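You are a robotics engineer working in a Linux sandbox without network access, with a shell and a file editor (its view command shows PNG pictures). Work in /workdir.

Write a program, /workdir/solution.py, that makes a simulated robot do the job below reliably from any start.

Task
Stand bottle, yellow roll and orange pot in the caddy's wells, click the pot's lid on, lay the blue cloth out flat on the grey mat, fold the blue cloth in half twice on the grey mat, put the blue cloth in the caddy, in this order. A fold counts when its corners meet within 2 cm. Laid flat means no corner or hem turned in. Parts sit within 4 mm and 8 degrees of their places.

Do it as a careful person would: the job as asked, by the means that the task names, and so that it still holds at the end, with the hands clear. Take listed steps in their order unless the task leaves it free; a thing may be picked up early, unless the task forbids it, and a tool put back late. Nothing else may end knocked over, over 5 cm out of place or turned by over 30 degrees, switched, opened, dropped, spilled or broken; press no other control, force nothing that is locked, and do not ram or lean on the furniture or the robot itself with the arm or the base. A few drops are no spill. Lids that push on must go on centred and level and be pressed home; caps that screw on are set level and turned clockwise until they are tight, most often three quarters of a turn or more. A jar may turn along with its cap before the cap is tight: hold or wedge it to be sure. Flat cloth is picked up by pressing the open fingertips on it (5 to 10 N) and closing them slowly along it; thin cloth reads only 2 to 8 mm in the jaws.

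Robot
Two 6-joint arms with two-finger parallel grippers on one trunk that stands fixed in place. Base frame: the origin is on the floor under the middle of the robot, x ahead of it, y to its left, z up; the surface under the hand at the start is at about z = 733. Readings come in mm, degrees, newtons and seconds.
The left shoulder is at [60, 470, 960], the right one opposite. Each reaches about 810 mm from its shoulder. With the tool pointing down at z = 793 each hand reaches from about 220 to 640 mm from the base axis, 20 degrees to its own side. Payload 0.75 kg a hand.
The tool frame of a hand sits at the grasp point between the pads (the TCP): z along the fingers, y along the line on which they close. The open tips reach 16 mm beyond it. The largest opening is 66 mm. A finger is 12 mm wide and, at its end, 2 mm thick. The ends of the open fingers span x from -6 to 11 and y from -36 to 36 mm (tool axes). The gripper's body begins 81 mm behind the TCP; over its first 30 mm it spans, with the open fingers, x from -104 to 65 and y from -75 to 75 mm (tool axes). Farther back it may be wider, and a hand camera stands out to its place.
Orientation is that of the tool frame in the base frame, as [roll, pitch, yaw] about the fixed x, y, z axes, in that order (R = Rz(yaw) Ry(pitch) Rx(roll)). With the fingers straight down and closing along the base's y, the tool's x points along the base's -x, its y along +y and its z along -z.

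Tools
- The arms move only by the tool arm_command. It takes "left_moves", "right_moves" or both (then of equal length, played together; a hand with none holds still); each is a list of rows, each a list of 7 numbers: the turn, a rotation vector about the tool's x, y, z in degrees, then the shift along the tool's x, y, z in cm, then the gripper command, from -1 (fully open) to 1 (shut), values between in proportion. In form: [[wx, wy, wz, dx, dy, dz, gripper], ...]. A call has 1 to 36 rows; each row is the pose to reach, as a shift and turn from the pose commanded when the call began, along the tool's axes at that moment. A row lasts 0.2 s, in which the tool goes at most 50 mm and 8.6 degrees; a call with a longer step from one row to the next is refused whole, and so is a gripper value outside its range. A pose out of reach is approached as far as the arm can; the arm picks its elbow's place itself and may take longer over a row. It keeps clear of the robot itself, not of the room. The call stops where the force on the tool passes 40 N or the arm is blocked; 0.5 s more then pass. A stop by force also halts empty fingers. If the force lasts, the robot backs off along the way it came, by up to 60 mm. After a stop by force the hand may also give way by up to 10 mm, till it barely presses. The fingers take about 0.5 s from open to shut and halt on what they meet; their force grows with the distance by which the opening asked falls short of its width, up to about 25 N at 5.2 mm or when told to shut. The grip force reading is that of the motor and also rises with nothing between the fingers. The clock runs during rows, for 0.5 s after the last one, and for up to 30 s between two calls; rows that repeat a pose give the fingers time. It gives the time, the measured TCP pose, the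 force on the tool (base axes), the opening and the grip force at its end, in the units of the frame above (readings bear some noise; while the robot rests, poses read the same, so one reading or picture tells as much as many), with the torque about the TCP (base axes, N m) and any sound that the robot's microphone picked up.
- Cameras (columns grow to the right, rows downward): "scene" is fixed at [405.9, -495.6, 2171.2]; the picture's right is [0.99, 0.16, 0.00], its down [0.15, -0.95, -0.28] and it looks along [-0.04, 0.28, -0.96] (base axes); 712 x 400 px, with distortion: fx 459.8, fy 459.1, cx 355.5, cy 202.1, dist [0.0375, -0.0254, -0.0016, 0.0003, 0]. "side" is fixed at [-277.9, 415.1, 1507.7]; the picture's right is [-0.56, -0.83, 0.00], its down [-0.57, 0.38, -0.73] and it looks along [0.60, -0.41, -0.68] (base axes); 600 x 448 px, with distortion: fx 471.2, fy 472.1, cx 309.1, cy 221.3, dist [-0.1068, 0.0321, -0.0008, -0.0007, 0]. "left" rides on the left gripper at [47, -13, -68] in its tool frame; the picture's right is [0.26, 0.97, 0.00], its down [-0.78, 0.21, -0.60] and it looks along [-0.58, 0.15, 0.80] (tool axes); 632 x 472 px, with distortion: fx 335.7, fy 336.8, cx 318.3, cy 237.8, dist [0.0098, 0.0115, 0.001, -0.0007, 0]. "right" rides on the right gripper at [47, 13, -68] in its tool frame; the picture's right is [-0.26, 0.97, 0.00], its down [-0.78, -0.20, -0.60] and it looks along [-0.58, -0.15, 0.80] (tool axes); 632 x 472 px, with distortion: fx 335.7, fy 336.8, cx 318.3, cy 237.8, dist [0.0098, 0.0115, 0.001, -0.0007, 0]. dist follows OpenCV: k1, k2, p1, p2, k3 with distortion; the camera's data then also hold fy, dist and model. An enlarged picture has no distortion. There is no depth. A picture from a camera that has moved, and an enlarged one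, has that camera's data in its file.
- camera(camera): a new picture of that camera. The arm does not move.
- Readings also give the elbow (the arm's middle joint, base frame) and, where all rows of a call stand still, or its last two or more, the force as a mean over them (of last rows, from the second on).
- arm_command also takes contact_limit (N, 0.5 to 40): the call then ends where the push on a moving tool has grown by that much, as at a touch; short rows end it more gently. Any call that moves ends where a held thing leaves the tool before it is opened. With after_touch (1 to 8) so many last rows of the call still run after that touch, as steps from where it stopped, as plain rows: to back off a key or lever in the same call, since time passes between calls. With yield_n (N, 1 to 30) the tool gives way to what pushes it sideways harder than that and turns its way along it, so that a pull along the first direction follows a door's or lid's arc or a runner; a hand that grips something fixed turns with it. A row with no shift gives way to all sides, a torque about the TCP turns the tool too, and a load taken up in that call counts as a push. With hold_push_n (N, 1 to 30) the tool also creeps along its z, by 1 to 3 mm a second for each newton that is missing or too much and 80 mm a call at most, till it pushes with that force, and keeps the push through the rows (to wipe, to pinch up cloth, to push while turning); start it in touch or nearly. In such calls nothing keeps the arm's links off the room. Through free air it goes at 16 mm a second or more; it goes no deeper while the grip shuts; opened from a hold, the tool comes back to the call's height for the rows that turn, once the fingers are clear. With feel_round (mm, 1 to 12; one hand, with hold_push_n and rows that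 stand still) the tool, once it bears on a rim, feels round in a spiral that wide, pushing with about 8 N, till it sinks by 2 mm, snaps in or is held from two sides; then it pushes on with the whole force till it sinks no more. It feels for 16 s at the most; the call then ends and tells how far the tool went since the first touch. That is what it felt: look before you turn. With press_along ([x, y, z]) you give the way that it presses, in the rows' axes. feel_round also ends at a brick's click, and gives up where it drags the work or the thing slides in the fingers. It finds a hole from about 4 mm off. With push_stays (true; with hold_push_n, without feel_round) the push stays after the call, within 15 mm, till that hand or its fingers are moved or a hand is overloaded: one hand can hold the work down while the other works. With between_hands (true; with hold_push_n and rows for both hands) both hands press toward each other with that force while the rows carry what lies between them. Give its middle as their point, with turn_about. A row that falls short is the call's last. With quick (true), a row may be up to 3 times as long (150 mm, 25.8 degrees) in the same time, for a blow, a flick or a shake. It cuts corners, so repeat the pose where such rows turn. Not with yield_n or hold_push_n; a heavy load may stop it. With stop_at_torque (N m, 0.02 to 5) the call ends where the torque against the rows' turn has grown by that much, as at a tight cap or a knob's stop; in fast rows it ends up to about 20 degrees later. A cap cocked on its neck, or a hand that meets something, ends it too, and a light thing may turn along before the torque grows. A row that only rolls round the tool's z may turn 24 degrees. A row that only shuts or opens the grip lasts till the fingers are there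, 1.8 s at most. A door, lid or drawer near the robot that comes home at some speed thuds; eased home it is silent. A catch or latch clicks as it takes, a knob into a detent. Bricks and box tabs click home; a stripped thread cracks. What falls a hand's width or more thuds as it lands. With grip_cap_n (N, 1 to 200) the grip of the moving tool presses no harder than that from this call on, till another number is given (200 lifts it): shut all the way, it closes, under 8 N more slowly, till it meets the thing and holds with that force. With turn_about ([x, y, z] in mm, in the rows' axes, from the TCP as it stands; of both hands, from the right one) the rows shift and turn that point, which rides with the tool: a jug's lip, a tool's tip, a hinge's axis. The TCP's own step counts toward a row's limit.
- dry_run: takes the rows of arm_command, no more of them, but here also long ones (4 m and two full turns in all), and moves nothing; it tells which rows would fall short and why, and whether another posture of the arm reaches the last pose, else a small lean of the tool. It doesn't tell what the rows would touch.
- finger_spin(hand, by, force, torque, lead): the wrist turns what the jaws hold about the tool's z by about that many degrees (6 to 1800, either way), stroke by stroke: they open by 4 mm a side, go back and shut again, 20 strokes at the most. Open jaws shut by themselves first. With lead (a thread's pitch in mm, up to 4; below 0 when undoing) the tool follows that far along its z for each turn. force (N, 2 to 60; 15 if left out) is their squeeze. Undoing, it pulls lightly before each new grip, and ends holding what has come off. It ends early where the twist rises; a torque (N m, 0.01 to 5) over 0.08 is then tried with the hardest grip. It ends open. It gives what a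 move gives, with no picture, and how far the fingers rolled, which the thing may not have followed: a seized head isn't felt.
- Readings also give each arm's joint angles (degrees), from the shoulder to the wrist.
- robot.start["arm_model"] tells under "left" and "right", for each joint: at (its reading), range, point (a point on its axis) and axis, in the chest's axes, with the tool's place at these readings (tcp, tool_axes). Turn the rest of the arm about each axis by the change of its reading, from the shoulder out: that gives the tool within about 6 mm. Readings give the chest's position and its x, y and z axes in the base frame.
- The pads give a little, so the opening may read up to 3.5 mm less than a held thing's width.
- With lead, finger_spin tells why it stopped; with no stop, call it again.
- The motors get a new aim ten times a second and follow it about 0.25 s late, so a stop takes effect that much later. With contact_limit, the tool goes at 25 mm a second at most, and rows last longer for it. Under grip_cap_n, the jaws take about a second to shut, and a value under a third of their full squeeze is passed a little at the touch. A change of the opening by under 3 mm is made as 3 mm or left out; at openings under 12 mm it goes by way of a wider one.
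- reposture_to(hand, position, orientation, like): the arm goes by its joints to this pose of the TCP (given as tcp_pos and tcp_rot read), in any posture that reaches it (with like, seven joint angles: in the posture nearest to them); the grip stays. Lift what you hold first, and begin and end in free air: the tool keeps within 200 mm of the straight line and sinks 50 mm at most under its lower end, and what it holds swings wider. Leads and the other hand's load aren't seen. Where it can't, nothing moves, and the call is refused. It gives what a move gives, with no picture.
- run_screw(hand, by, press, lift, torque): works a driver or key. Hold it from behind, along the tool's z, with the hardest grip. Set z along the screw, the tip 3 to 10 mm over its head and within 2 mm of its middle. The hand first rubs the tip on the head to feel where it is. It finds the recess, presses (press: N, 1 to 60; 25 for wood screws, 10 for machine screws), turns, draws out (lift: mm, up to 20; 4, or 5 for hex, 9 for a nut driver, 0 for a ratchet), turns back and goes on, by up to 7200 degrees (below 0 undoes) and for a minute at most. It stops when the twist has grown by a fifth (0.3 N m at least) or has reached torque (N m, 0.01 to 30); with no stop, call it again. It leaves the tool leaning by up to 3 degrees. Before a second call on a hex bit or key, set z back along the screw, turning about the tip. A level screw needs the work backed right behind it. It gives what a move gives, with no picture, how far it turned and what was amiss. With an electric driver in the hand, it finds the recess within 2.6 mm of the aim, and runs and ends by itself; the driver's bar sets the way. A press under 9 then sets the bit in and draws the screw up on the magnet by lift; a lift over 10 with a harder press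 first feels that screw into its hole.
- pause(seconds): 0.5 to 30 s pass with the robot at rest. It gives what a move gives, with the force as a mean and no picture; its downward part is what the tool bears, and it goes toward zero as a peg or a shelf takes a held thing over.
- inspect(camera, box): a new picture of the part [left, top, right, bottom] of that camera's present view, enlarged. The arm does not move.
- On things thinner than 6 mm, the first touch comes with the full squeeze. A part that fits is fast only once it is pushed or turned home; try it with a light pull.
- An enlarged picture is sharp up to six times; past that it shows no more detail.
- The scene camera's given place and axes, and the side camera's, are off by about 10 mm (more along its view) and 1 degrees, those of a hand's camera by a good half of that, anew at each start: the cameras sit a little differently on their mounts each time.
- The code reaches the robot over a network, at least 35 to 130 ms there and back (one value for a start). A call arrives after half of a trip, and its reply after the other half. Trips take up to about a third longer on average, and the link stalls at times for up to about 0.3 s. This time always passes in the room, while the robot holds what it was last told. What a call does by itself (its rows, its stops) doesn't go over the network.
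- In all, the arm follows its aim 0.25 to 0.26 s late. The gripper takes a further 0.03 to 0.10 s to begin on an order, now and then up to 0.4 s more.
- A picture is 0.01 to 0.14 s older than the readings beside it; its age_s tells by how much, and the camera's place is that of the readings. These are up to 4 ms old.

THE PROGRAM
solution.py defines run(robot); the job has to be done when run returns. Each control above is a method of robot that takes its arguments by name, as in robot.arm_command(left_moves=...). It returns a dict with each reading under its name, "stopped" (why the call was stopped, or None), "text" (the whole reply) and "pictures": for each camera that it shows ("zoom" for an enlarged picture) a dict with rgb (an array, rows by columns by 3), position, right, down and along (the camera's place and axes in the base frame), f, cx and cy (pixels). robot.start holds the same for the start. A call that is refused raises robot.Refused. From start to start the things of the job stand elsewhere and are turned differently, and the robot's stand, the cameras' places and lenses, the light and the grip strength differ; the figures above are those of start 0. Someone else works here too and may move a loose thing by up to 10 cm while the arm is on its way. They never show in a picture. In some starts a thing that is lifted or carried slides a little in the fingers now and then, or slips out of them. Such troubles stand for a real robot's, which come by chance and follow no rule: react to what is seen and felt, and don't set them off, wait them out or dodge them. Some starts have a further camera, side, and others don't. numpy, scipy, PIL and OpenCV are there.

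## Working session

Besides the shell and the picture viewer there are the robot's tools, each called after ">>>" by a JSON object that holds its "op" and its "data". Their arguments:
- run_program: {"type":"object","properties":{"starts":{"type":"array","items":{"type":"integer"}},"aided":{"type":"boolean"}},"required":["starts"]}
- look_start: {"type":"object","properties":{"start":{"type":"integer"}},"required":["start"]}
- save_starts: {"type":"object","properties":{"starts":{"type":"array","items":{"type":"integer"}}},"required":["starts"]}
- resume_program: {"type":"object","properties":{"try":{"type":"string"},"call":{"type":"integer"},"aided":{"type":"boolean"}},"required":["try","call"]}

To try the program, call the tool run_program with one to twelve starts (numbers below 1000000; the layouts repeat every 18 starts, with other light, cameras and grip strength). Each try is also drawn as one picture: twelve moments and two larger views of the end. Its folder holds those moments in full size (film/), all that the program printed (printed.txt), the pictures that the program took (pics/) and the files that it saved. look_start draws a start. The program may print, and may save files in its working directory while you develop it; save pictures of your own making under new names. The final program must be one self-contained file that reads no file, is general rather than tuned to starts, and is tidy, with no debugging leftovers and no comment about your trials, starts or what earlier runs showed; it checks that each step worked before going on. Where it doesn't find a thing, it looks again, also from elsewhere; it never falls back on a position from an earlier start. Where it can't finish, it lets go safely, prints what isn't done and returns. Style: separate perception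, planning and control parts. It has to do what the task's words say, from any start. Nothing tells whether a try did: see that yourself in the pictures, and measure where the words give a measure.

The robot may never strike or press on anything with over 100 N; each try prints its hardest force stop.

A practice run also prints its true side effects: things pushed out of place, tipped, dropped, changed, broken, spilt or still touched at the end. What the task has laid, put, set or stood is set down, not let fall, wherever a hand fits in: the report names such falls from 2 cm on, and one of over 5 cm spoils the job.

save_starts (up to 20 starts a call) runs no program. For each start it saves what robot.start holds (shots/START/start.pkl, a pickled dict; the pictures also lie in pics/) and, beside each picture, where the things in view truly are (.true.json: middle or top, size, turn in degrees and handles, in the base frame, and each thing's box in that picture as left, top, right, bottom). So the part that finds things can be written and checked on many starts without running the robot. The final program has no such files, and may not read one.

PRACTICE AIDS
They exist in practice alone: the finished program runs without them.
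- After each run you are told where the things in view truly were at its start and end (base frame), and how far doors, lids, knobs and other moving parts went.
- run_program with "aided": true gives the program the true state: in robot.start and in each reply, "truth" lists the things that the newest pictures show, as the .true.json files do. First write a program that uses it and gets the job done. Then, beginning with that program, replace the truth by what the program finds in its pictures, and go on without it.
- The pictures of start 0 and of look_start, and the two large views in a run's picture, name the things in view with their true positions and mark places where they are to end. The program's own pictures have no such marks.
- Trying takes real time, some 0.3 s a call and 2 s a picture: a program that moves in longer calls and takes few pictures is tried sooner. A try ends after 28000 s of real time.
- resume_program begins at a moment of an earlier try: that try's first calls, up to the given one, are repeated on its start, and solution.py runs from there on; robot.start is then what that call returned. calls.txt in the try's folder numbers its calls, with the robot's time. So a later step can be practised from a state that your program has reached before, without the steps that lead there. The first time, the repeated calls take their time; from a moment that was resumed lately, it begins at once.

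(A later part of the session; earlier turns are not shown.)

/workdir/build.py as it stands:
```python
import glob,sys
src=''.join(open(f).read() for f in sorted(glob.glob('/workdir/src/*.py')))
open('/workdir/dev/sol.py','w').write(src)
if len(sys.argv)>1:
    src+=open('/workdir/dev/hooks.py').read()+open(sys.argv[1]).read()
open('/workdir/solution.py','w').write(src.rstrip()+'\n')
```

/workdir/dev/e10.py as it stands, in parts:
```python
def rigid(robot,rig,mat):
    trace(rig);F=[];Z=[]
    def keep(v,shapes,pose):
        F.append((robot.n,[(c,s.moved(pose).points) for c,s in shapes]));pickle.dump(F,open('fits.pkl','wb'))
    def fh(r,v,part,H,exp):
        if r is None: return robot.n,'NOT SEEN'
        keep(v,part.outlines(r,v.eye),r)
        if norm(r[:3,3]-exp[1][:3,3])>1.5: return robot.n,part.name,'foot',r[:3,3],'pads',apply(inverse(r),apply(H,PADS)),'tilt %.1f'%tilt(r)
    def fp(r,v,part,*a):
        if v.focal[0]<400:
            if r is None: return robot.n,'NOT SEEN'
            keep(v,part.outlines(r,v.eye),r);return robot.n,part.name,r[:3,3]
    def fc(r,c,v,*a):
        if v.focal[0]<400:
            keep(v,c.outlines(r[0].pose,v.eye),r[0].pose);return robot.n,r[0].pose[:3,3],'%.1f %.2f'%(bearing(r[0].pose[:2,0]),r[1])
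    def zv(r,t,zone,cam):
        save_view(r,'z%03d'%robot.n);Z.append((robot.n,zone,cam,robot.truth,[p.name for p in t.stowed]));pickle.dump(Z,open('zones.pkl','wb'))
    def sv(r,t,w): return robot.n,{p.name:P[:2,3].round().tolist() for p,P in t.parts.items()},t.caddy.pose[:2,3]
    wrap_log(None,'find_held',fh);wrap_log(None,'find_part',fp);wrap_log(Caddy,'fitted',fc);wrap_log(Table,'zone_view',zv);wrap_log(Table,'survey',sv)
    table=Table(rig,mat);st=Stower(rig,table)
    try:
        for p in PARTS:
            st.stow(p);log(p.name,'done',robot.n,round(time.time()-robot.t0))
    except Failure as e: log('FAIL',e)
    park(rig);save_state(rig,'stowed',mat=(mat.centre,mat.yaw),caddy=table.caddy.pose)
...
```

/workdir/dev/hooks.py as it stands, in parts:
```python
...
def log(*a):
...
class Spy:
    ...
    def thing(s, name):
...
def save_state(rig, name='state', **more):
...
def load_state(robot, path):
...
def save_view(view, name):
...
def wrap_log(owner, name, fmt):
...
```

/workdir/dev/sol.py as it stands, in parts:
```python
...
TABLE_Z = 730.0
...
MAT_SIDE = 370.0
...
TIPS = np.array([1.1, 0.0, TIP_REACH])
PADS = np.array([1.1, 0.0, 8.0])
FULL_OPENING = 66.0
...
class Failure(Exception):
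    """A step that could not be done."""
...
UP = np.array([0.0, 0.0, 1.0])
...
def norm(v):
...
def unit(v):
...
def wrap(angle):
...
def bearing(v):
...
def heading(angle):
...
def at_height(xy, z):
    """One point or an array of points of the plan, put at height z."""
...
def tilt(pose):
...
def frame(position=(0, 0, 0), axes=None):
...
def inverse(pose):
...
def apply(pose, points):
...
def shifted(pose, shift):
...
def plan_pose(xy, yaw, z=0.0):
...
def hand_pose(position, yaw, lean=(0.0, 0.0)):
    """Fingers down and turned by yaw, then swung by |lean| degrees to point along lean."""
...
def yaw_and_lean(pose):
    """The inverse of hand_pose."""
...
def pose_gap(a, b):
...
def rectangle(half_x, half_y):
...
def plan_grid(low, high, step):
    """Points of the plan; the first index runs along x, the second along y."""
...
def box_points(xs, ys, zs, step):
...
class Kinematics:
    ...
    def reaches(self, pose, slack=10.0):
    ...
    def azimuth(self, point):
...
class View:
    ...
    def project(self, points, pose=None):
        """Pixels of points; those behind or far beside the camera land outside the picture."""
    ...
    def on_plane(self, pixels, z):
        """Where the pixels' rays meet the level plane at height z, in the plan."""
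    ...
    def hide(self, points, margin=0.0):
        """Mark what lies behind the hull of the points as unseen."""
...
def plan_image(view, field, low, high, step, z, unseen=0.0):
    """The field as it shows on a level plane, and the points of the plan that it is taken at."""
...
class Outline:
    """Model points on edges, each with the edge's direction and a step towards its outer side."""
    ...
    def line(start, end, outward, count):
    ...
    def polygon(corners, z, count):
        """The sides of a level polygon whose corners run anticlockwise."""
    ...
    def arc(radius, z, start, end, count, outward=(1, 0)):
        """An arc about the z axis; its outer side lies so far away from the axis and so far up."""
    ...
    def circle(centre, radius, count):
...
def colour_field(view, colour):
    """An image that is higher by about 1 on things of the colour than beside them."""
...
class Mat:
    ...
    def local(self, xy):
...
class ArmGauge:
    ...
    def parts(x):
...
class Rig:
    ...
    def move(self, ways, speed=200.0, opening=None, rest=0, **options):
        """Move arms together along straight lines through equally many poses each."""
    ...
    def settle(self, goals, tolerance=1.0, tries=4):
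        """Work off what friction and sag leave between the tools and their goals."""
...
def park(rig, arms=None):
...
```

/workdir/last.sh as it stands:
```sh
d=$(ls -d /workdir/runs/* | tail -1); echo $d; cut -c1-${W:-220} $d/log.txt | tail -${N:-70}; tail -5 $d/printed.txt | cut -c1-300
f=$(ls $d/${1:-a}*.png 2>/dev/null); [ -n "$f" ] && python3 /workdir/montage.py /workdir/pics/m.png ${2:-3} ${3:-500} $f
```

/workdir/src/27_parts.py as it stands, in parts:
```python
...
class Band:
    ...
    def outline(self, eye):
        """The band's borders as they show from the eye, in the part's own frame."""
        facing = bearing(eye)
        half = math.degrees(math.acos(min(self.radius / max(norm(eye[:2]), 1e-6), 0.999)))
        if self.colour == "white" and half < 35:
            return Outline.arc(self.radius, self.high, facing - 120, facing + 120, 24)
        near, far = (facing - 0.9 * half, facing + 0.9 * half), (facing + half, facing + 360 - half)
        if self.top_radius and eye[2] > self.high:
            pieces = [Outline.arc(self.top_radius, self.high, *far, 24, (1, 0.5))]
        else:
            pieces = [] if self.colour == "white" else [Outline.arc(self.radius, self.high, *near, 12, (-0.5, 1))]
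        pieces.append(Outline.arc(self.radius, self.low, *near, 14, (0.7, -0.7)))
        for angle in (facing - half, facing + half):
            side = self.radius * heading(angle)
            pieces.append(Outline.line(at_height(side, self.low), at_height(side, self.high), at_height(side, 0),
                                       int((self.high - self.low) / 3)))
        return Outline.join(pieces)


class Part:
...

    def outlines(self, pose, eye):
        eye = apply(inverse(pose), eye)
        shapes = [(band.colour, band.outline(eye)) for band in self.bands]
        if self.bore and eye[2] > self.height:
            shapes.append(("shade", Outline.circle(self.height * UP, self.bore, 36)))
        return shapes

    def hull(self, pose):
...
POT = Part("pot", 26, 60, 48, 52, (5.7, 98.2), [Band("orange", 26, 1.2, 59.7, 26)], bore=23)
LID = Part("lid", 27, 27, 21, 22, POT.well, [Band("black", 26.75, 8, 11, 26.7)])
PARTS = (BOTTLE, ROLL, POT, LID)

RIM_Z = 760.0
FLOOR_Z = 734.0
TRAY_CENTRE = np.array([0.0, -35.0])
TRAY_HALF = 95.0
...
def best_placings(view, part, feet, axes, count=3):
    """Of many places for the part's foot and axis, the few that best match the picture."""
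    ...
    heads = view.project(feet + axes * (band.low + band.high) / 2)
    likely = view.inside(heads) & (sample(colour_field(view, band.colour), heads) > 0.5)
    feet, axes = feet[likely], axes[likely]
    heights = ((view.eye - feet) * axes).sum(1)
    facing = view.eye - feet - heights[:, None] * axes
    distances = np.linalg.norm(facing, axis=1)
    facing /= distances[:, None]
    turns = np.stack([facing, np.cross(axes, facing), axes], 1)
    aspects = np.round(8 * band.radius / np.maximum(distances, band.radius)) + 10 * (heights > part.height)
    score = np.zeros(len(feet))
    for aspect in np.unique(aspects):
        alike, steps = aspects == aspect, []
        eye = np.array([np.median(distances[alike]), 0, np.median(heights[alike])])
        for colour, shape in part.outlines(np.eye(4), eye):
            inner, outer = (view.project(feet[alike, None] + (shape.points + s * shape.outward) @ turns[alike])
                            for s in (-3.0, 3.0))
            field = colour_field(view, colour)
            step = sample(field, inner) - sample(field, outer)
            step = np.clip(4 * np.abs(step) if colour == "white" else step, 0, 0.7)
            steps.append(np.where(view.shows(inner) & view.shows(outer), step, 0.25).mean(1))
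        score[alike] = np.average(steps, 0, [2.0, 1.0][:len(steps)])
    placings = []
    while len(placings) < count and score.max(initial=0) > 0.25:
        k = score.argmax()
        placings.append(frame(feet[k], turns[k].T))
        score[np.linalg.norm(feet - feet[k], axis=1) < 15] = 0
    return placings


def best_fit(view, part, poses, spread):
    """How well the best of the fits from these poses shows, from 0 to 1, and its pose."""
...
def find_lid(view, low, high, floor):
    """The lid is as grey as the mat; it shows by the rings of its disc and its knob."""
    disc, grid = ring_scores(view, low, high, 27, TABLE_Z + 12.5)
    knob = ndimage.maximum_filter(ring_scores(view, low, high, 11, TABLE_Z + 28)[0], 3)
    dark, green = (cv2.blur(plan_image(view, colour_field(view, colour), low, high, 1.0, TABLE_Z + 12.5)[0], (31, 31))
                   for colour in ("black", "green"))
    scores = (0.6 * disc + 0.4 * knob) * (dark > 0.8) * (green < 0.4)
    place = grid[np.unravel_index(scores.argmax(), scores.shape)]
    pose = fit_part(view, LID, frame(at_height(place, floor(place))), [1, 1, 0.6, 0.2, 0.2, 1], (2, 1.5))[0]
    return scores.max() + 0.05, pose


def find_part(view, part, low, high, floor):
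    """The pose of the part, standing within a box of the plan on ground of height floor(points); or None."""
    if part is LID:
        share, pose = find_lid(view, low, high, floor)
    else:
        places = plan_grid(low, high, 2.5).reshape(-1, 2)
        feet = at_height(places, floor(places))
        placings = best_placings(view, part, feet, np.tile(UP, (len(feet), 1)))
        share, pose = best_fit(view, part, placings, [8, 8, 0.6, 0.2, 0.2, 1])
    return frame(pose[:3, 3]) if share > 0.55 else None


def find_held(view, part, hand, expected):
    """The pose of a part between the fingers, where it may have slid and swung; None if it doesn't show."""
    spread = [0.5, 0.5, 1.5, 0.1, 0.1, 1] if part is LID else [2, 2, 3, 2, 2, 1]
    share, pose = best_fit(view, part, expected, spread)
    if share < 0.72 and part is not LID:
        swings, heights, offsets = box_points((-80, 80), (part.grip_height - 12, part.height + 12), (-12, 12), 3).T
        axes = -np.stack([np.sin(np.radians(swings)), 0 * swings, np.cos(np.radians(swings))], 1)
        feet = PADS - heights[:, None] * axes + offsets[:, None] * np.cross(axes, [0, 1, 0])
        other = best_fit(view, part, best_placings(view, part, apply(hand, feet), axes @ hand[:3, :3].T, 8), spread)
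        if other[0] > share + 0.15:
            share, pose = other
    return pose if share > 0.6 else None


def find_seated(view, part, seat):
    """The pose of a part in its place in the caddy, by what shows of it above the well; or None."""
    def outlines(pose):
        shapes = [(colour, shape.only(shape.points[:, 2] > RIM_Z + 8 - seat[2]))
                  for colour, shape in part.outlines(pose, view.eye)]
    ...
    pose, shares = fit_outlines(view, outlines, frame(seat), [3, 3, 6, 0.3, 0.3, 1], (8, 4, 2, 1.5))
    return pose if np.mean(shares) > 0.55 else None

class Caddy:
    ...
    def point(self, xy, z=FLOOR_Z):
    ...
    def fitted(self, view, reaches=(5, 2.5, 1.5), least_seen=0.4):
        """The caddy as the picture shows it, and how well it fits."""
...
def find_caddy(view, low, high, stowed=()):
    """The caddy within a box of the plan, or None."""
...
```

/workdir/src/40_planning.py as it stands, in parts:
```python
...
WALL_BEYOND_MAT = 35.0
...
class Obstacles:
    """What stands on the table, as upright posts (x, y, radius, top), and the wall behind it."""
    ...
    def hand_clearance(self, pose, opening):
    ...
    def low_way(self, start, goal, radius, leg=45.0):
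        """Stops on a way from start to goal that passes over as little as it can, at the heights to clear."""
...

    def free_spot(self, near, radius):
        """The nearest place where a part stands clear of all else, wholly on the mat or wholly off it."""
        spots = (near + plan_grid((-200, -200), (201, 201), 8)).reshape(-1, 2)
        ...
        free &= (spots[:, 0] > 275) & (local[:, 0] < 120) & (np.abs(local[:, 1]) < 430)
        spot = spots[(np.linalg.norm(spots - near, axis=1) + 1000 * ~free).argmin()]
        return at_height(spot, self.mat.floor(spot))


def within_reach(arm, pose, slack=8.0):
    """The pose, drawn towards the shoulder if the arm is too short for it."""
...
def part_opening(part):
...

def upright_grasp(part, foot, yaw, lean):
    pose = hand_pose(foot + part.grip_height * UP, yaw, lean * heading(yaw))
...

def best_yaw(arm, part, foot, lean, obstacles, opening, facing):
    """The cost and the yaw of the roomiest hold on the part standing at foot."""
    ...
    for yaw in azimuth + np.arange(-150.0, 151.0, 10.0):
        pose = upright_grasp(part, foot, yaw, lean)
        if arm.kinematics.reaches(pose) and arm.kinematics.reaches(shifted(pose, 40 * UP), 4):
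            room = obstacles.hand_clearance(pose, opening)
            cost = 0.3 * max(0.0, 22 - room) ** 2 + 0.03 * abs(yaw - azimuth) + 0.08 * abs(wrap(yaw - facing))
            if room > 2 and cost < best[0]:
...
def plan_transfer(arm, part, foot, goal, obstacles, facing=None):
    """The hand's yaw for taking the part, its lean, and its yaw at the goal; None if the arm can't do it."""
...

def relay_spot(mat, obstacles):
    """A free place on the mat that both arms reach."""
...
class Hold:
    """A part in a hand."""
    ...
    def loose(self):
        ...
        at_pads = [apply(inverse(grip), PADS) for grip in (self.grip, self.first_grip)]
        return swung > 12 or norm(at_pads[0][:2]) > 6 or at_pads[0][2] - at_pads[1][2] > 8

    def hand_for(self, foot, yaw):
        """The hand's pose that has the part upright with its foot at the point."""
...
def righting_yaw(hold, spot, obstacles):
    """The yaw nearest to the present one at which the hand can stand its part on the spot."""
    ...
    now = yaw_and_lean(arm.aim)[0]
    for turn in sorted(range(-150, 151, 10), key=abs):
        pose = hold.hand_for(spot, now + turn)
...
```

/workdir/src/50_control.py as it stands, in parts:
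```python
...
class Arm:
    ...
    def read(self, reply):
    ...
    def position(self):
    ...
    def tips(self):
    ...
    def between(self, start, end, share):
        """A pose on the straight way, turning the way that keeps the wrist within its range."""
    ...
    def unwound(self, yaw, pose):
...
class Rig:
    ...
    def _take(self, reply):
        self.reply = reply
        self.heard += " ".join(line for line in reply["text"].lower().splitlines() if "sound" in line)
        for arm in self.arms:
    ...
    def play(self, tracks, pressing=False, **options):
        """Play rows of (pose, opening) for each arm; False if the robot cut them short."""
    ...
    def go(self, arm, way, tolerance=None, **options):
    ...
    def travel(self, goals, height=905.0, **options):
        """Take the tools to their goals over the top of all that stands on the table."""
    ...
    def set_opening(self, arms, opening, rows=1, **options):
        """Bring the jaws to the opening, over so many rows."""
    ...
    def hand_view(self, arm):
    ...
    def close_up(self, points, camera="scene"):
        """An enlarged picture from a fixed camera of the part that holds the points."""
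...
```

```bash
cd /workdir && python3 - <<'E'
p='src/27_parts.py';s=open(p).read()
s=s.replace('''        pieces.append(Outline.arc(self.radius, self.low, *near, 14, (0.7, -0.7)))
''','''        foot_shows = eye[2] < self.low < 3
        pieces.append(Outline.arc(self.radius, self.low, *(far if foot_shows else near), 14, (0.7, -0.7)))
''')
s=s.replace("return scores.max() + 0.05, pose","return scores.max() - 0.08, frame(pose[:3, 3])")
a=s.index('def find_part(');b=s.index('def find_held(')
s=s[:a]+'''def find_part(view, part, low, high, floor, lying=False):
    """How well the part shows within a box of the plan, on ground of height floor(points), and its pose."""
    if part is LID:
        return find_lid(view, low, high, floor)
    places = plan_grid(low, high, 4.0 if lying else 2.5).reshape(-1, 2)
    feet = at_height(places, floor(places))
    if not lying:
        placings = best_placings(view, part, feet, np.tile(UP, (len(feet), 1)))
        share, pose = best_fit(view, part, placings, [8, 8, 0.6, 0.2, 0.2, 1])
        return share, pose if pose is None else frame(pose[:3, 3])
    axes = at_height([heading(angle) for angle in range(0, 360, 12)], 0)
    placings = best_placings(view, part, np.repeat(feet + part.radius * UP, len(axes), 0), np.tile(axes, (len(feet), 1)), 8)
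    return best_fit(view, part, placings, [8, 8, 0.6, 0.3, 0.3, 8])


'''+s[b:]
s=s.replace("+ 10 * (heights > part.height)","+ 10 * np.digitize(heights, [0, part.height])")
s=s.replace('''        score[np.linalg.norm(feet - feet[k], axis=1) < 15] = 0''','''        score[(np.linalg.norm(feet - feet[k], axis=1) < 15) & (axes @ axes[k] > 0.9)] = 0''')
s=s.replace("RIM_Z = 760.0\n","SEEN = 0.55\nRIM_Z = 760.0\n").replace("return pose if np.mean(shares) > 0.55 else None","return pose if np.mean(shares) > SEEN else None")
s=s.replace('''    def outlines(self, pose, eye):
        eye, rim =''','''    def covers(self, xy):
        return np.all(np.abs(apply(inverse(self.pose), at_height(xy, 0))[..., :2]) < (98, 133), -1)

    def outlines(self, pose, eye):
        eye, rim =''')
open(p,'w').write(s)

p='src/40_planning.py';s=open(p).read()
s=s.replace('''    def free_spot(self, near, radius):
        """The nearest place where a part stands clear of all else, wholly on the mat or wholly off it."""''','''    def free_spot(self, near, radius):
        """The nearest place of the plan where a part stands clear of all else, wholly on the mat or wholly off it."""''')
s=s.replace('''        spot = spots[(np.linalg.norm(spots - near, axis=1) + 1000 * ~free).argmin()]
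        return at_height(spot, self.mat.floor(spot))
''','''        return spots[(np.linalg.norm(spots - near, axis=1) + 1000 * ~free).argmin()]

    def raised(self, pose, opening, room=8.0):
        """The hand's pose, lifted till the hand clears what stands on the table."""
        wanted = min(room, self.hand_clearance(shifted(pose, 150 * UP), opening) - 0.1)
        while self.hand_clearance(pose, opening) < wanted:
            pose = shifted(pose, 5 * UP)
        return pose
''')
s=s.replace("0.3 * max(0.0, 22 - room) ** 2","0.4 * max(0.0, 17 - room) ** 2")
a=s.index('def upright_grasp(');b=s.index('def best_yaw(')
s=s[:a]+'''def grasp_pose(part, pose, yaw, lean):
    """The hand's pose on the part, leaning by so many degrees along its yaw."""
    hand = hand_pose(apply(pose, part.grip_height * UP), yaw, lean * heading(yaw))
    return shifted(hand, -hand[:3, :3] @ PADS)


'''+s[b:]
s=s.replace("pose = upright_grasp(part, foot, yaw, lean)","pose = grasp_pose(part, frame(foot), yaw, lean)")
s=s.replace('''def relay_spot(''','''def plan_righting(arm, part, pose, obstacles):
    """Yaw and lean for taking a lying part, half way to the lean that will stand it up; None if the arm can't."""
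    along = bearing(pose[:2, 2])
    for yaw, lean in ((along, -38), (along + 180, 38), (along, -28), (along + 180, 28)):
        hand = grasp_pose(part, pose, yaw, lean)
        if arm.kinematics.reaches(hand) and obstacles.hand_clearance(hand, part_opening(part)) > 0:
            return yaw, lean, None
    return None


def relay_spot(''')
s=s.replace("for turn in sorted(range(-150, 151, 10), key=abs):","for turn in sorted(range(-180, 180, 10), key=abs):")
s=s.replace("return swung > 12 or norm(at_pads[0][:2]) > 6 or at_pads[0][2] - at_pads[1][2] > 8","return swung > 12 or norm(at_pads[0][:2]) > 6 or abs(at_pads[0][2] - at_pads[1][2]) > 8")
open(p,'w').write(s)

p='src/50_control.py';s=open(p).read()
s=s.replace('if "sound" in line)','if line.startswith("heard"))')
open(p,'w').write(s)
E
cat > src/70_parts.py <<'E'
# =============================================================================
# Control: keeping track of the table
# =============================================================================

class Table:
    """Where the things were last seen."""

    def __init__(self, rig, mat):
        self.rig, self.mat = rig, mat
        self.caddy, self.parts, self.cloth_posts = None, {}, []
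        far = mat.centre[0] + MAT_SIDE / 2 + WALL_BEYOND_MAT
        self.zones = [((220, mat.centre[1] + y0), (far, mat.centre[1] + y1))
                      for y0, y1 in ((120, 500), (-220, 200), (-620, -140))]

    @property
    def stowed(self):
        return self.caddy.stowed if self.caddy else []

    def floor(self, xy):
        return np.where(self.caddy.covers(xy), FLOOR_Z, self.mat.floor(xy))

    def zone_view(self, zone, camera):
        (x0, y0), (x1, y1) = zone
        return self.rig.close_up(box_points((x0, x1), (y0, y1), (TABLE_Z, 830), 1000), camera)

    def survey(self):
        """With the arms out of the way, find the caddy, the parts that are in it and the others."""
        park(self.rig)
        views, self.parts = [], {}
        for camera in self.rig.fixed_views:
            views += [(self.zone_view(zone, camera), zone) for zone in self.zones]
            if camera == "scene":
                self._note_caddy(views)
                self.note_cloth(*views[0])
            unsure = [part for part in self.stowed if find_seated(views[2][0], part, self.caddy.seat(part)) is None]
            for part in PARTS:
                if part not in self.parts and (part not in self.stowed or part in unsure):
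                    self._note_part(part, views[-3:])
            if all(part in self.parts or part in self.stowed for part in PARTS):
                break

    def _note_caddy(self, views):
        for view, zone in views[::-1]:
            caddy = find_caddy(view, *zone, self.stowed)
            if caddy:
                self.caddy = caddy
                return
        raise Failure("the caddy was not found")

    def _note_part(self, part, views):
        def best(lying):
            finds = [find_part(view, part, (low[0], max(low[1], self.mat.centre[1] - 490)), high, self.floor, lying)
                     for view, (low, high) in views]
            return max(finds, key=lambda find: find[0])

        share, pose = best(False)
        if share < 0.75 and part is not LID:
            share, pose = max((share, pose), best(True), key=lambda find: find[0])
        if share > SEEN:
            if norm((pose[:3, 3] - self.caddy.seat(part))[:2]) < 8 and part is not LID:
                self.stowed.extend({part} - set(self.stowed))
            elif part not in self.stowed or (share > 0.7 and norm((pose[:3, 3] - self.caddy.seat(part))[:2]) > 45):
                self.parts[part] = pose
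                self.caddy.stowed = [other for other in self.stowed if other is not part]

    def note_cloth(self, view, zone):
        blue, grid = plan_image(view, colour_field(view, "blue"), *zone, 5.0, 745.0)
        cloth = ndimage.binary_opening(blue > 0.5, iterations=4)
        self.cloth_posts = [(*xy, 20, 790) for xy in grid[::4, ::4][cloth[::4, ::4]]]

    def obstacles(self, without=None):
        walls = Outline.polygon(TRAY_CENTRE + rectangle(TRAY_HALF, TRAY_HALF), 0, 18).points
        posts = self.cloth_posts + [(*self.caddy.point(xy)[:2], 7, RIM_Z) for xy in walls]
        for part in PARTS:
            posts.append((*self.caddy.seat(part)[:2], part.radius + 4, RIM_Z))
            pose = frame(self.caddy.seat(part)) if part in self.stowed else self.parts.get(part)
            if part is not without and pose is not None:
                top = part.hull(pose)[:, 2].max()
                posts += [(*apply(pose, UP * z)[:2], part.radius, top) for z in np.linspace(0, part.height, 4)]
        return Obstacles(self.mat, posts)

    def refit_caddy(self, view, hold):
        """Take the caddy's place from a hand camera's picture; False if that doesn't show it there."""
        for part in self.stowed:
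            view.hide(part.hull(frame(self.caddy.seat(part))), margin=4)
        view.hide(hold.part.hull(hold.pose), margin=2)
        caddy, share = self.caddy.fitted(view, least_seen=0.12)
        if share > 0.45:
            self.caddy = caddy
        return share > 0.45

    def caddy_stayed(self):
        """Whether a fixed camera shows the caddy where it was, though an arm may hide some of it."""
        for camera in self.rig.fixed_views:
            caddy, share = self.caddy.fitted(self.zone_view(self.zones[2], camera))
            if share > 0.3 and norm(caddy.seat(POT) - self.caddy.seat(POT)) < 5:
                return True
        return False


# =============================================================================
# Control: putting the round parts in the caddy
# =============================================================================

class Mishap(Exception):
    """Something isn't where it was, or has left the hand: look again and go on from there."""


class Stower:
    """Brings the round parts to the caddy: the left hand passes them over the mat to the right one."""

    TRIES = 12
    CARRY_HEIGHT = 14.0

    def __init__(self, rig, table):
        self.rig, self.table = rig, table

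    def stow(self, part):
        table = self.table
        for _ in range(self.TRIES):
            if part in table.stowed:
                return
            try:
                if part in table.parts:
                    self._advance(part, table.parts[part])
            except Mishap as mishap:
                print(f"{mishap}; looking again")
            table.survey()
        if part not in table.stowed:
            raise Failure(f"the {part.name} could not be put in its place")

    def _advance(self, part, pose):
        """Take the part one stage further."""
        rig, table = self.rig, self.table
        obstacles, seat = table.obstacles(part), table.caddy.seat(part)
        facing = bearing(table.caddy.point((0, 40)) - seat)
        arms = (rig.right, rig.left) if table.mat.local(pose[:2, 3])[1] < 100 else (rig.left, rig.right)
        for arm in arms:
            goal = seat if arm is rig.right else relay_spot(table.mat, obstacles)

            def planner(pose):
                if tilt(pose) > 45:
                    return plan_righting(arm, part, pose, obstacles)
                return plan_transfer(arm, part, pose[:3, 3], goal, obstacles, facing if arm is rig.right else None)

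            if planner(pose):
                hold, yaw = self._take(arm, part, pose, planner)
                if yaw is None:
                    self._put_aside(hold, "lay on its side")
                elif arm is rig.left:
                    self._carry(hold, goal, yaw)
                    self._set_down(hold, goal, yaw)
                else:
                    self._insert(hold, yaw)
                return
        raise Mishap(f"neither hand reaches the {part.name}")

    @staticmethod
    def _depth(part):
        return 7.0 if part is LID else RIM_Z - FLOOR_Z

    def _take(self, arm, part, pose, planner):
        """Look at the part from just above it, then grip it; returns the hold and the hand's yaw for the goal."""
        rig, table, lying, plan = self.rig, self.table, tilt(pose) > 45, None
        over = 14 + (part.radius if lying else part.height - part.grip_height)
        for _ in range(6):
            if plan is None:
                plan = planner(pose)
                if plan is None:
                    raise Mishap(f"the {part.name} is out of this hand's reach")
                hover = shifted(grasp_pose(part, pose, *plan[:2]), (over + 24) * UP)
                rig.travel({arm: within_reach(arm, hover)}, opening=part_opening(part), rest=2)
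            share, seen = find_part(rig.hand_view(arm), part, pose[:2, 3] - 130, pose[:2, 3] + 130, table.floor, lying)
            if share < SEEN:
                raise Mishap(f"the {part.name} is no longer where it was")
            moved = max(norm(apply(seen, z * UP)[:2] - apply(pose, z * UP)[:2]) for z in (0, part.height))
            pose = frame(at_height(seen[:2, 3], table.floor(seen[:2, 3]) + lying * part.radius), seen[:3, :3])
            grasp = grasp_pose(part, pose, *plan[:2])
            if moved > 12:
                plan = None
            elif moved < 2.5 and pose_gap(arm.pose, shifted(grasp, over * UP))[0] < 4:
                break
            else:
                rig.go(arm, shifted(grasp, over * UP), tolerance=1.5, speed=80, rest=1)
        else:
            raise Mishap(f"the hand could not be brought over the {part.name}")
        if not rig.go(arm, shifted(grasp, 8 * UP), speed=80, contact_limit=14):
            raise Mishap(f"the fingers met something beside the {part.name}")
        rig.go(arm, grasp, speed=40, rest=1)
        rig.set_opening([arm], part.grip_width + 4, rows=2)
        rig.set_opening([arm], 0, pressing=True)
        if abs(arm.opening - part.grip_width) > 5:
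            rig.set_opening([arm], part_opening(part))
            raise Mishap(f"the {part.name} was missed")
        grip = inverse(arm.pose) @ pose
        grip[1, 3] -= apply(grip, part.grip_height * UP)[1]
        return Hold(arm, part, arm.pose @ grip), plan[2]

    def _check(self, hold):
        if hold.lost:
            self._let_go(hold, FULL_OPENING)
            raise Mishap(f"the {hold.part.name} has slipped out of the hand")

    def _look_at(self, hold):
        """A picture from the hand, which also tells how the part now sits in it."""
        self._check(hold)
        view = self.rig.hand_view(hold.arm)
        pose = find_held(view, hold.part, hold.arm.pose, [hold.arm.pose @ hold.first_grip, hold.pose])
        if pose is not None:
            hold.grip = inverse(hold.arm.pose) @ pose
        return view

    def _watch(self, hold):
        view = self._look_at(hold)
        if hold.loose:
            self._put_aside(hold, "slid in the fingers")
        return view

    def _carry(self, hold, goal, yaw):
        """Carry the part low, round what stands in the way and watching it, till it hangs over the goal."""
        arm, part = hold.arm, hold.part
        obstacles = self.table.obstacles(part)
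        start_yaw = arm.unwound(yaw_and_lean(arm.pose)[0], arm.pose)
        way = obstacles.low_way(hold.foot[:2], goal, part.radius) + UP * self.CARRY_HEIGHT
        yaws = start_yaw + (yaw - start_yaw) * np.maximum(np.linspace(-1.5, 1, len(way)), 0)
        hands = [hold.hand_for(foot, turn) for foot, turn in zip(way, yaws)]
        rises = [max(obstacles.raised(pose, arm.opening)[2, 3] - pose[2, 3]
                     for pose in (arm.between(a, b, share) for share in (0, 0.33, 0.67, 1)))
                 for a, b in zip(hands, hands[1:])]
        for k, (foot, turn) in enumerate(zip(way, yaws)):
            foot = foot + UP * max(rises[max(k - 1, 0):k + 1])
            self.rig.go(arm, within_reach(arm, hold.hand_for(foot, turn), 3), speed=120)
            view = self._watch(hold)
            if goal[2] > RIM_Z - 1 and norm(foot[:2] - goal[:2]) < 120:
                self.table.refit_caddy(view, hold)

    def _put_aside(self, hold, trouble):
        """Right the part and stand it on the nearest free spot, to look round and grip it anew."""
        arm, part = hold.arm, hold.part
        obstacles = self.table.obstacles(part)
        self._look_at(hold)
        here = apply(hold.pose, part.grip_height * UP)[:2]
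        spot = obstacles.free_spot(here, part.radius)
        spot = at_height(spot, self.table.floor(spot))
        top = obstacles.top(np.linspace(here, spot[:2], 9), part.radius + 5).max() + self.CARRY_HEIGHT
        yaw = righting_yaw(hold, spot, obstacles)
        over = hold.hand_for(at_height(spot, top), yaw)
        level = max(over[2, 3], arm.position[2] + top - part.hull(hold.pose)[:, 2].min())
        way = [obstacles.raised(frame(at_height(pose[:2, 3], level), pose[:3, :3]), arm.opening)
               for pose in (arm.between(arm.aim, over, share) for share in np.linspace(0, 1, 4))]
        self.rig.go(arm, [within_reach(arm, pose, 3) for pose in way], speed=80, rest=1)
        self._set_down(hold, spot, yaw)
        raise Mishap(f"the {part.name} {trouble} and was set down")

    def _set_down(self, hold, spot, yaw):
        for _ in range(3):
            self.rig.go(hold.arm, hold.hand_for(spot + 7 * UP, yaw), speed=50, rest=1)
            self._look_at(hold)
            if tilt(hold.pose) < 3 and hold.foot[2] > spot[2] + 2:
                break
        self.rig.go(hold.arm, hold.hand_for(spot - 2 * UP, yaw), speed=25, rest=1, pressing=True)
        self._check(hold)
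        self._let_go(hold, part_opening(hold.part) + 8 * hold.loose)

    def _let_go(self, hold, opening):
        arm, part = hold.arm, hold.part
        self.rig.play({arm: [(arm.aim, width) for width in (arm.opening, arm.opening + 6, opening)]}, pressing=True)
        clear = shifted(arm.pose, UP * max(10.0, part.hull(hold.pose)[:, 2].max() + 16 - arm.tips[2]))
        self.rig.go(arm, within_reach(arm, clear, 3), speed=60, rest=1)

    def _align(self, hold, yaw):
        """Bring the part's foot over the mouth of its place, seeing both in one picture."""
        for _ in range(3):
            if not self.table.refit_caddy(self._watch(hold), hold) and not self.table.caddy_stayed():
                self._put_aside(hold, "has no caddy under it")
            mouth = self.table.caddy.seat(hold.part) + UP * (self._depth(hold.part) + 5)
            if norm((hold.foot - mouth)[:2]) < 1.5 and abs(hold.foot[2] - mouth[2]) < 2.5 and tilt(hold.pose) < 1.5:
                break
            self.rig.go(hold.arm, hold.hand_for(mouth, yaw), tolerance=1.2, speed=40, rest=1)

    def _feed(self, hold, yaw):
        """Lower the part by small steps, steering against its drift; whether it has gone into the mouth."""
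        seat, depth, lead = self.table.caddy.seat(hold.part), self._depth(hold.part), np.zeros(3)
        for below in range(-2, 13, 2):
            self.rig.go(hold.arm, hold.hand_for(seat + lead + UP * (depth - below), yaw), speed=20, rest=1, pressing=True)
            self._check(hold)
            if hold.foot[2] < seat[2] + depth - (2.5 if hold.part is LID else 6):
                return True
            if hold.arm.force[2] > 12:
                break
            lead[:2] += 0.7 * (seat - hold.foot)[:2]
        return False

    def _press_home(self, hold):
        """Push the part straight down; whether it has come to its seat, the lid with a snap."""
        rig, arm, seat = self.rig, hold.arm, self.table.caddy.seat(hold.part)
        home = shifted(arm.aim, UP * (seat[2] - apply(arm.aim, hold.grip[:3, 3])[2]))
        for beyond in (3, 7, 12, 18, 25, 33) if hold.part is LID else (3, 8):
            free = rig.go(arm, shifted(home, -beyond * UP), speed=25, rest=2, pressing=True)
            done = "snap" in rig.heard or "click" in rig.heard if hold.part is LID else hold.foot[2] < seat[2] + 2.5
            if done or not free or arm.force[2] > 30:
                break
        rig.go(arm, shifted(home, UP * (arm.position[2] - home[2, 3] - 1)), speed=50, pressing=True)
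        return done or (hold.part is LID and hold.foot[2] < seat[2] + 1.5)

    def _insert(self, hold, yaw):
        rig, table, arm, part = self.rig, self.table, hold.arm, hold.part
        if not table.caddy_stayed():
            self._let_go(hold, part_opening(part))
            raise Mishap("the caddy is no longer where it was")
        self._carry(hold, table.caddy.seat(part) + UP * self._depth(part), yaw)
        for _ in range(6):
            self._align(hold, yaw)
            rig.heard = ""
            if self._feed(hold, yaw) and self._press_home(hold):
                self._let_go(hold, part.grip_width + 10)
                table.stowed.append(part)
                return
            above = table.caddy.seat(part)[2] + self._depth(part) + 8
            rig.go(arm, shifted(arm.aim, UP * (above - apply(arm.aim, hold.grip[:3, 3])[2])), speed=40, rest=1)
        self._put_aside(hold, "would not go in")


E
python3 - <<'E'
p='/workdir/dev/e10.py';s=open(p).read()
s=s.replace("""            if r is None: return robot.n,'NOT SEEN'
            keep(v,part.outlines(r,v.eye),r);return robot.n,part.name,r[:3,3]""","""            if r[1] is None: return robot.n,'NOT SEEN'
            keep(v,part.outlines(r[1],v.eye),r[1]);return robot.n,part.name,r[1][:3,3],'%.2f'%r[0],r[1][:2,2]""")
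s=s.replace("def sv(r,t,w): return robot.n,{p.name:P[:2,3].round().tolist() for p,P in t.parts.items()},t.caddy.pose[:2,3]","def sv(r,t): return robot.n,{p.name:P[:3,3].astype(int).tolist() for p,P in t.parts.items()},t.caddy.pose[:2,3],[p.name for p in t.stowed]")
s=s.replace("table=Table(rig,mat);st=Stower(rig,table)\n    try:\n","wrap_log(Stower,'_feed',lambda r,s,h,y:(robot.n,r,h.foot-s.table.caddy.seat(h.part)));wrap_log(Stower,'_press_home',lambda r,s,h:(robot.n,r,h.foot-s.table.caddy.seat(h.part),rig.heard));wrap_log(None,'find_seated',lambda r,v,p,seat:None if r is not None else (robot.n,p.name,'unsure'));wrap_log(Table,'caddy_stayed',lambda r,t:(robot.n,r))\n    table=Table(rig,mat);st=Stower(rig,table)\n    try:\n        table.survey()\n")
open(p,'w').write(s)
E
cat > dev/e12.py <<'E'
exec(open('/workdir/dev/e10.py').read().split('def run(')[0])
def run(robot):
    rig,more=load_state(robot,'/workdir/runs/020_start2/stowed.pkl');mat=Mat(*more['mat']);rigid(rig.robot,rig,mat)
E
python3 build.py dev/e12.py
```

```text
(no output)
```

>>> {"op": "resume_program", "data": {"try": "020_start2", "call": 273, "aided": true}}

```text
start 2: the program ran to its end; ended at 489 s after 216 calls; force stops 0; side effects: none; picture: runs/022_start2/film.png
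truly, at the start (base frame, mm): caddy middle [476.0, -285.0, 745.0], turned 93.0 degrees; small cleaner bottle middle [351.0, 305.0, 782.0], turned 11.0 degrees; bag roll middle [495.0, 275.0, 772.0], turned 150.0 degrees; shard pot middle [299.0, 460.0, 760.0], turned 9.0 degrees; shard pot lid middle [477.0, 379.0, 743.0], turned 96.0 degrees; blue cloth middle [643.0, 373.0, 747.0], its own corners [[682.0, 446.0, 731.0], [636.0, 381.0, 731.0], [554.0, 298.0, 731.0], [687.0, 349.0, 731.0]], 20% lying open; grey mat top [475.0, 29.0, 733.0], turned -90.0 degrees; caddy top [511.0, -283.0, 734.0], turned 93.0 degrees
truly, at the end (base frame, mm): caddy middle [477.0, -284.0, 745.0], turned 92.0 degrees; small cleaner bottle middle [382.0, -359.0, 786.0], turned 51.0 degrees; bag roll middle [376.0, -211.0, 776.0], turned 84.0 degrees; shard pot middle [378.0, -282.0, 764.0], turned -45.0 degrees; shard pot lid middle [378.0, -282.0, 801.0], turned 98.0 degrees; blue cloth middle [643.0, 373.0, 747.0], its own corners [[682.0, 446.0, 731.0], [636.0, 381.0, 731.0], [554.0, 298.0, 731.0], [687.0, 349.0, 731.0]], 20% lying open; grey mat top [475.0, 29.0, 733.0], turned -90.0 degrees; caddy top [511.0, -283.0, 734.0], turned 92.0 degrees; green tablet carton middle [128.0, -555.0, 738.0], turned -2.0 degrees; blue tablet carton middle [268.0, -555.0, 738.0], turned 3.0 degrees
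truly, parts that move: white order box left back ear turns from 90 (shut) to 0 (open) degrees: 0 at the start, 0 to 0 on the way, 0 at the end; white order box left lid wing turns from 90 (shut) to 0 (open) degrees: 0 at the start, 0 to 0 on the way, 0 at the end; white order box left side turns from 90 (shut) to 0 (open) degrees: 0 at the start, 0 to 0 on the way, 0 at the end; white order box left front ear turns from 90 (shut) to 0 (open) degrees: -0 at the start, -0 to -0 on the way, -0 at the end; white order box lid turns from 90 (shut) to 0 (open) degrees: -0 at the start, -0 to -0 on the way, -0 at the end; white order box back wall turns from 90 (shut) to 0 (open) degrees: -0 at the start, -0 to -0 on the way, -0 at the end
```

```bash
cd /workdir; N=45 W=170 bash last.sh none
```

```text
/workdir/runs/022_start2
292 the pot lay on its side and was set down; looking again
     .survey 296 {'pot': [360, 428, 730], 'lid': [479, 376, 729]} [ 478.1 -285.1] ['bottle', 'roll']
     .find_part 298 pot [360.9 430.1 730.4] 0.94 [0. 0.]
     .find_part 300 pot [360.9 429.9 730.2] 0.92 [0. 0.]
     .find_held 308 pot foot [359.  386.1 743.2] pads [-2.5  0.2 53. ] tilt 1.5
     .find_held 310 pot foot [356.7 345.3 737.5] pads [-2.1  0.3 62.3] tilt 1.5
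     .find_held 311 pot foot [356.9 345.3 734.2] pads [-2.4  0.3 65.5] tilt 1.4
317 the pot slid in the fingers and was set down; looking again
     .survey 321 {'pot': [357, 342, 730], 'lid': [479, 376, 729]} [ 478.1 -285.1] ['bottle', 'roll']
     .find_part 323 pot [358.5 343.6 730.2] 0.92 [0. 0.]
     .find_part 325 pot [358.5 343.6 730.4] 0.94 [0. 0.]
     .survey 356 {'pot': [337, -2, 733], 'lid': [479, 376, 729]} [ 478.1 -285.2] ['bottle', 'roll']
     .find_part 358 pot [337.9  -3.3 733.8] 0.98 [0. 0.]
     .find_part 360 pot [338.   -3.6 733.6] 0.94 [0. 0.]
     .caddy_stayed 365 True
     .fitted 377 [ 477.4 -283.3  729.7] 93.1 0.72
     .fitted 379 [ 477.6 -286.1  729.8] 91.9 0.88
     .fitted 381 [ 477.3 -286.8  730.1] 91.9 0.98
     .fitted 383 [ 476.8 -287.   730.5] 91.9 0.69
     .fitted 384 [ 477.  -286.4  730.8] 92.2 0.72
     .fitted 390 [ 476.6 -286.7  730.7] 92.2 0.75
     ._feed 397 True [ 0.  -0.4 18.3]
     ._press_home 399 True [-0.7 -0.7 -0.1] 
     .survey 405 {'lid': [479, 376, 729]} [ 478.2 -284.9] ['bottle', 'roll', 'pot']
pot done 405 125
     .find_part 407 lid [479.9 379.  729.4] 0.75 [0. 0.]
     .find_part 411 lid [479.6 379.  729.4] 0.82 [0. 0.]
     .find_held 425 lid foot [416.1 209.6 742. ] pads [ 1.2 -0.6 25. ] tilt 0.3
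     .survey 444 {'lid': [337, 0, 732]} [ 478.1 -284.9] ['bottle', 'roll', 'pot']
     .find_part 446 lid [336.9  -1.4 733.8] 0.69 [0. 0.]
     .find_part 448 lid [337.   -1.7 733. ] 0.69 [0. 0.]
     .caddy_stayed 453 True
     .fitted 465 [ 477.2 -284.3  731.5] 92.3 0.43
     .fitted 467 [ 477.5 -284.4  730. ] 92.3 0.93
     .fitted 469 [ 477.6 -286.   730.2] 92.0 0.98
     .fitted 471 [ 477.  -286.5  730.3] 92.1 0.88
     .fitted 472 [ 476.8 -286.6  730.4] 92.1 0.93
     .fitted 475 [ 477.2 -286.4  730.4] 92.1 0.92
     ._feed 480 True [-0.   0.6  2.5]
   [text] 482 ['heard: snap']
     ._press_home 483 True [-0.2  0.4  0.7] heard: snap
     .find_seated 489 pot unsure
     .survey 489 {} [ 478.1 -285. ] ['bottle', 'roll', 'pot', 'lid']
lid done 489 197
saved stowed at call 489 real 197
```

```bash
cd /workdir && cat > dev/cl.py <<'E'
def plan_shot(rig, mat, name, low=None, high=None, z=735):
    low = np.array([225, mat.centre[1]-260]) if low is None else np.array(low); high = np.array([mat.centre[0]+225, mat.centre[1]+450]) if high is None else np.array(high)
    v = rig.close_up(box_points((low[0],high[0]),(low[1],high[1]),(730,760),1000)); save_view(v, 'v_'+name)
    P = plan_grid(low, high, 1.0); px = v.project(at_height(P, z)).astype(np.float32)
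    im = cv2.remap(v.rgb, px[...,0], px[...,1], cv2.INTER_CUBIC)
    c = rig.robot.thing('blue cloth'); m = [t for t in rig.robot.start['truth'] if t['name'] == 'grey mat'][0]
    C = apply(mat.pose @ inverse(plan_pose(m['top'], 0)), c['own_corners'])
    im = np.ascontiguousarray(im[::-1, ::-1]).clip(0,255).astype(np.uint8)
    for k, q in enumerate(C):
        q2 = v.on_plane(v.project(q), z); u = (int(high[1]-q2[1]), int(high[0]-q2[0])); cv2.circle(im, u, 2, (255,0,0), -1); cv2.putText(im, 'ABCD'[k], (u[0]+4,u[1]-4), 0, .45, (255,0,0), 1)
    cv2.imwrite('a_'+name+'.png', im[...,::-1]); log(name, C.astype(int).tolist(), c['lies_open'], 'sides', np.linalg.norm(C-np.roll(C,1,0),axis=1).round())
    return C
def side_shot(rig, name, pts, cam='side'):
    if cam in rig.fixed_views: save_view(rig.close_up(pts, cam), 'a_'+name)
def tips_pose(p, axes): return frame(p - axes @ TIPS, axes)
def pinch_pose(arm, xy, closing, z=733, slack=12):
    best = None
    for yaw in (closing - 90, closing + 90):
        for lean in sorted(range(-36, 37, 3), key=abs):
            T = tips_pose(at_height(xy, z), hand_pose((0,0,0), yaw, lean*heading(yaw))[:3,:3])
            if arm.kinematics.reaches(T, slack):
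                cost = abs(lean) + 0.1*abs(wrap(yaw - arm.kinematics.azimuth(xy)))
                if best is None or cost < best[0]: best = (cost, T)
                break
    return best and best[1]
def press(rig, Ts, force=7):
    depth = {a: 2.0 for a in Ts}
    for k in range(5):
        rig.move({a: shifted(T, -UP*depth[a]) for a, T in Ts.items()}, speed=40, rest=2, pressing=True)
        if all(a.force[2] > force - 2 for a in Ts): break
        for a in Ts: depth[a] += np.clip((force - a.force[2]) / 1.3, 0, 5)
    return depth
def pinch(rig, spots, opening=40, force=7, rows=8, tag=None, lift=40):
    Ts = {a: pinch_pose(a, p, c) for a, (p, c) in spots.items()}
    rig.travel({a: shifted(T, UP*25) for a, T in Ts.items()}, opening=opening, height=860)
    rig.settle({a: shifted(T, UP*12) for a, T in Ts.items()}, 1.5)
    d = press(rig, Ts, force)
    for a in Ts:
        log('  pressed', a.name, a.tips, 'want', np.array(spots[a][0])[:2], 'F', a.force, 'depth %.1f lean %d' % (d[a], norm(yaw_and_lean(Ts[a])[1])))
        if tag: save_view(rig.hand_view(a), 'h_'+tag+a.name[0]+'0')
    rig.set_opening(list(Ts), 0, rows=rows, pressing=True)
    if tag:
        for a in Ts: save_view(rig.hand_view(a), 'h_'+tag+a.name[0]+'1')
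    rig.move({a: shifted(T, UP*lift) for a, T in Ts.items()}, speed=80, rest=1)
    for a in Ts:
        log('  lifted', a.name, 'open', a.opening)
        if tag: save_view(rig.hand_view(a), 'h_'+tag+a.name[0]+'2')
    return Ts
def hold_pose(arm, p, yaw, slack=15):
    az = arm.kinematics.azimuth(p)
    for lean in range(0, 100, 2):
        T = tips_pose(np.array(p, float), hand_pose((0,0,0), yaw, lean*heading(az))[:3,:3])
        if arm.kinematics.reaches(T, slack): return T
    raise Failure('no pose %s' % p)
def yaw_of(arm): return yaw_and_lean(arm.aim)[0]
E
cat > dev/e20.py <<'E'
exec(open('/workdir/dev/cl.py').read())
def run(robot):
    rig,more=load_state(robot,'/workdir/runs/022_start2/stowed.pkl');mat=Mat(*more['mat']);L,R=rig.arms
    C=plan_shot(rig,mat,'0')
    k=C[:,0].argmin();inw=unit(C[:,:2].mean(0)-C[k,:2])
    pinch(rig,{L:(C[k,:2]+22*inw,bearing(inw)+90)},tag='p')
    y=yaw_of(L)
    rig.go(L,[hold_pose(L,(480,300,1000),y),hold_pose(L,(400,200,1130),y),hold_pose(L,(380,-40,1130),-60)],speed=200,rest=5)
    side_shot(rig,'1',box_points((250,500),(-200,150),(730,1150),1000))
    rig.go(L,[hold_pose(L,(380,-40,1080),-60),hold_pose(L,(370,120,880),-60),hold_pose(L,(360,330,760),-60)],speed=150,rest=3)
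    C=plan_shot(rig,mat,'2');side_shot(rig,'3',box_points((250,500),(-100,400),(730,800),1000))
    save_state(rig,mat=(mat.centre,mat.yaw),caddy=more['caddy'])
E
python3 build.py dev/e20.py
```

```text
(no output)
```

>>> {"op": "resume_program", "data": {"try": "022_start2", "call": 489, "aided": true}}

```text
start 2: the program ran to its end; ended at 524 s after 19 calls; force stops 0; side effects: sk cloth is still touched; picture: runs/023_start2/film.png
truly, at the start (base frame, mm): caddy middle [476.0, -285.0, 745.0], turned 93.0 degrees; small cleaner bottle middle [351.0, 305.0, 782.0], turned 11.0 degrees; bag roll middle [495.0, 275.0, 772.0], turned 150.0 degrees; shard pot middle [299.0, 460.0, 760.0], turned 9.0 degrees; shard pot lid middle [477.0, 379.0, 743.0], turned 96.0 degrees; blue cloth middle [643.0, 373.0, 747.0], its own corners [[682.0, 446.0, 731.0], [636.0, 381.0, 731.0], [554.0, 298.0, 731.0], [687.0, 349.0, 731.0]], 20% lying open; grey mat top [475.0, 29.0, 733.0], turned -90.0 degrees; caddy top [511.0, -283.0, 734.0], turned 93.0 degrees
truly, at the end (base frame, mm): caddy middle [476.0, -283.0, 745.0], turned 92.0 degrees; small cleaner bottle middle [381.0, -357.0, 786.0], turned 50.0 degrees; bag roll middle [376.0, -209.0, 776.0], turned 84.0 degrees; shard pot middle [377.0, -281.0, 764.0], turned -44.0 degrees; shard pot lid middle [377.0, -281.0, 801.0], turned 94.0 degrees; blue cloth middle [392.0, 142.0, 740.0], its own corners [[490.0, -41.0, 734.0], [336.0, 139.0, 734.0], [345.0, 348.0, 753.0], [306.0, 60.0, 739.0]], 52% lying open; grey mat top [475.0, 29.0, 733.0], turned -90.0 degrees; caddy top [511.0, -282.0, 734.0], turned 92.0 degrees
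truly, parts that move: white order box left back ear turns from 90 (shut) to 0 (open) degrees: 0 at the start, 0 to 0 on the way, 0 at the end; white order box left lid wing turns from 90 (shut) to 0 (open) degrees: 0 at the start, 0 to 0 on the way, 0 at the end; white order box left side turns from 90 (shut) to 0 (open) degrees: 0 at the start, 0 to 0 on the way, 0 at the end
```

```bash
cd /workdir; bash last.sh "[ah]_" 4 480
```

```text
/workdir/runs/023_start2
0 [[684, 444, 731], [638, 379, 731], [556, 296, 731], [689, 347, 731]] 0.2 sides [ 97.  80. 117. 142.]
  pressed left [576.7 309.9 731.3] want [573.2 310.4] F [-4.4  2.   5.2] depth 10.3 lean 0
  lifted left open 1.9
2 [[491, -42, 734], [337, 138, 734], [347, 346, 753], [307, 59, 739]] 0.52 sides [210. 237. 210. 291.]
saved state at call 508 real 56
```

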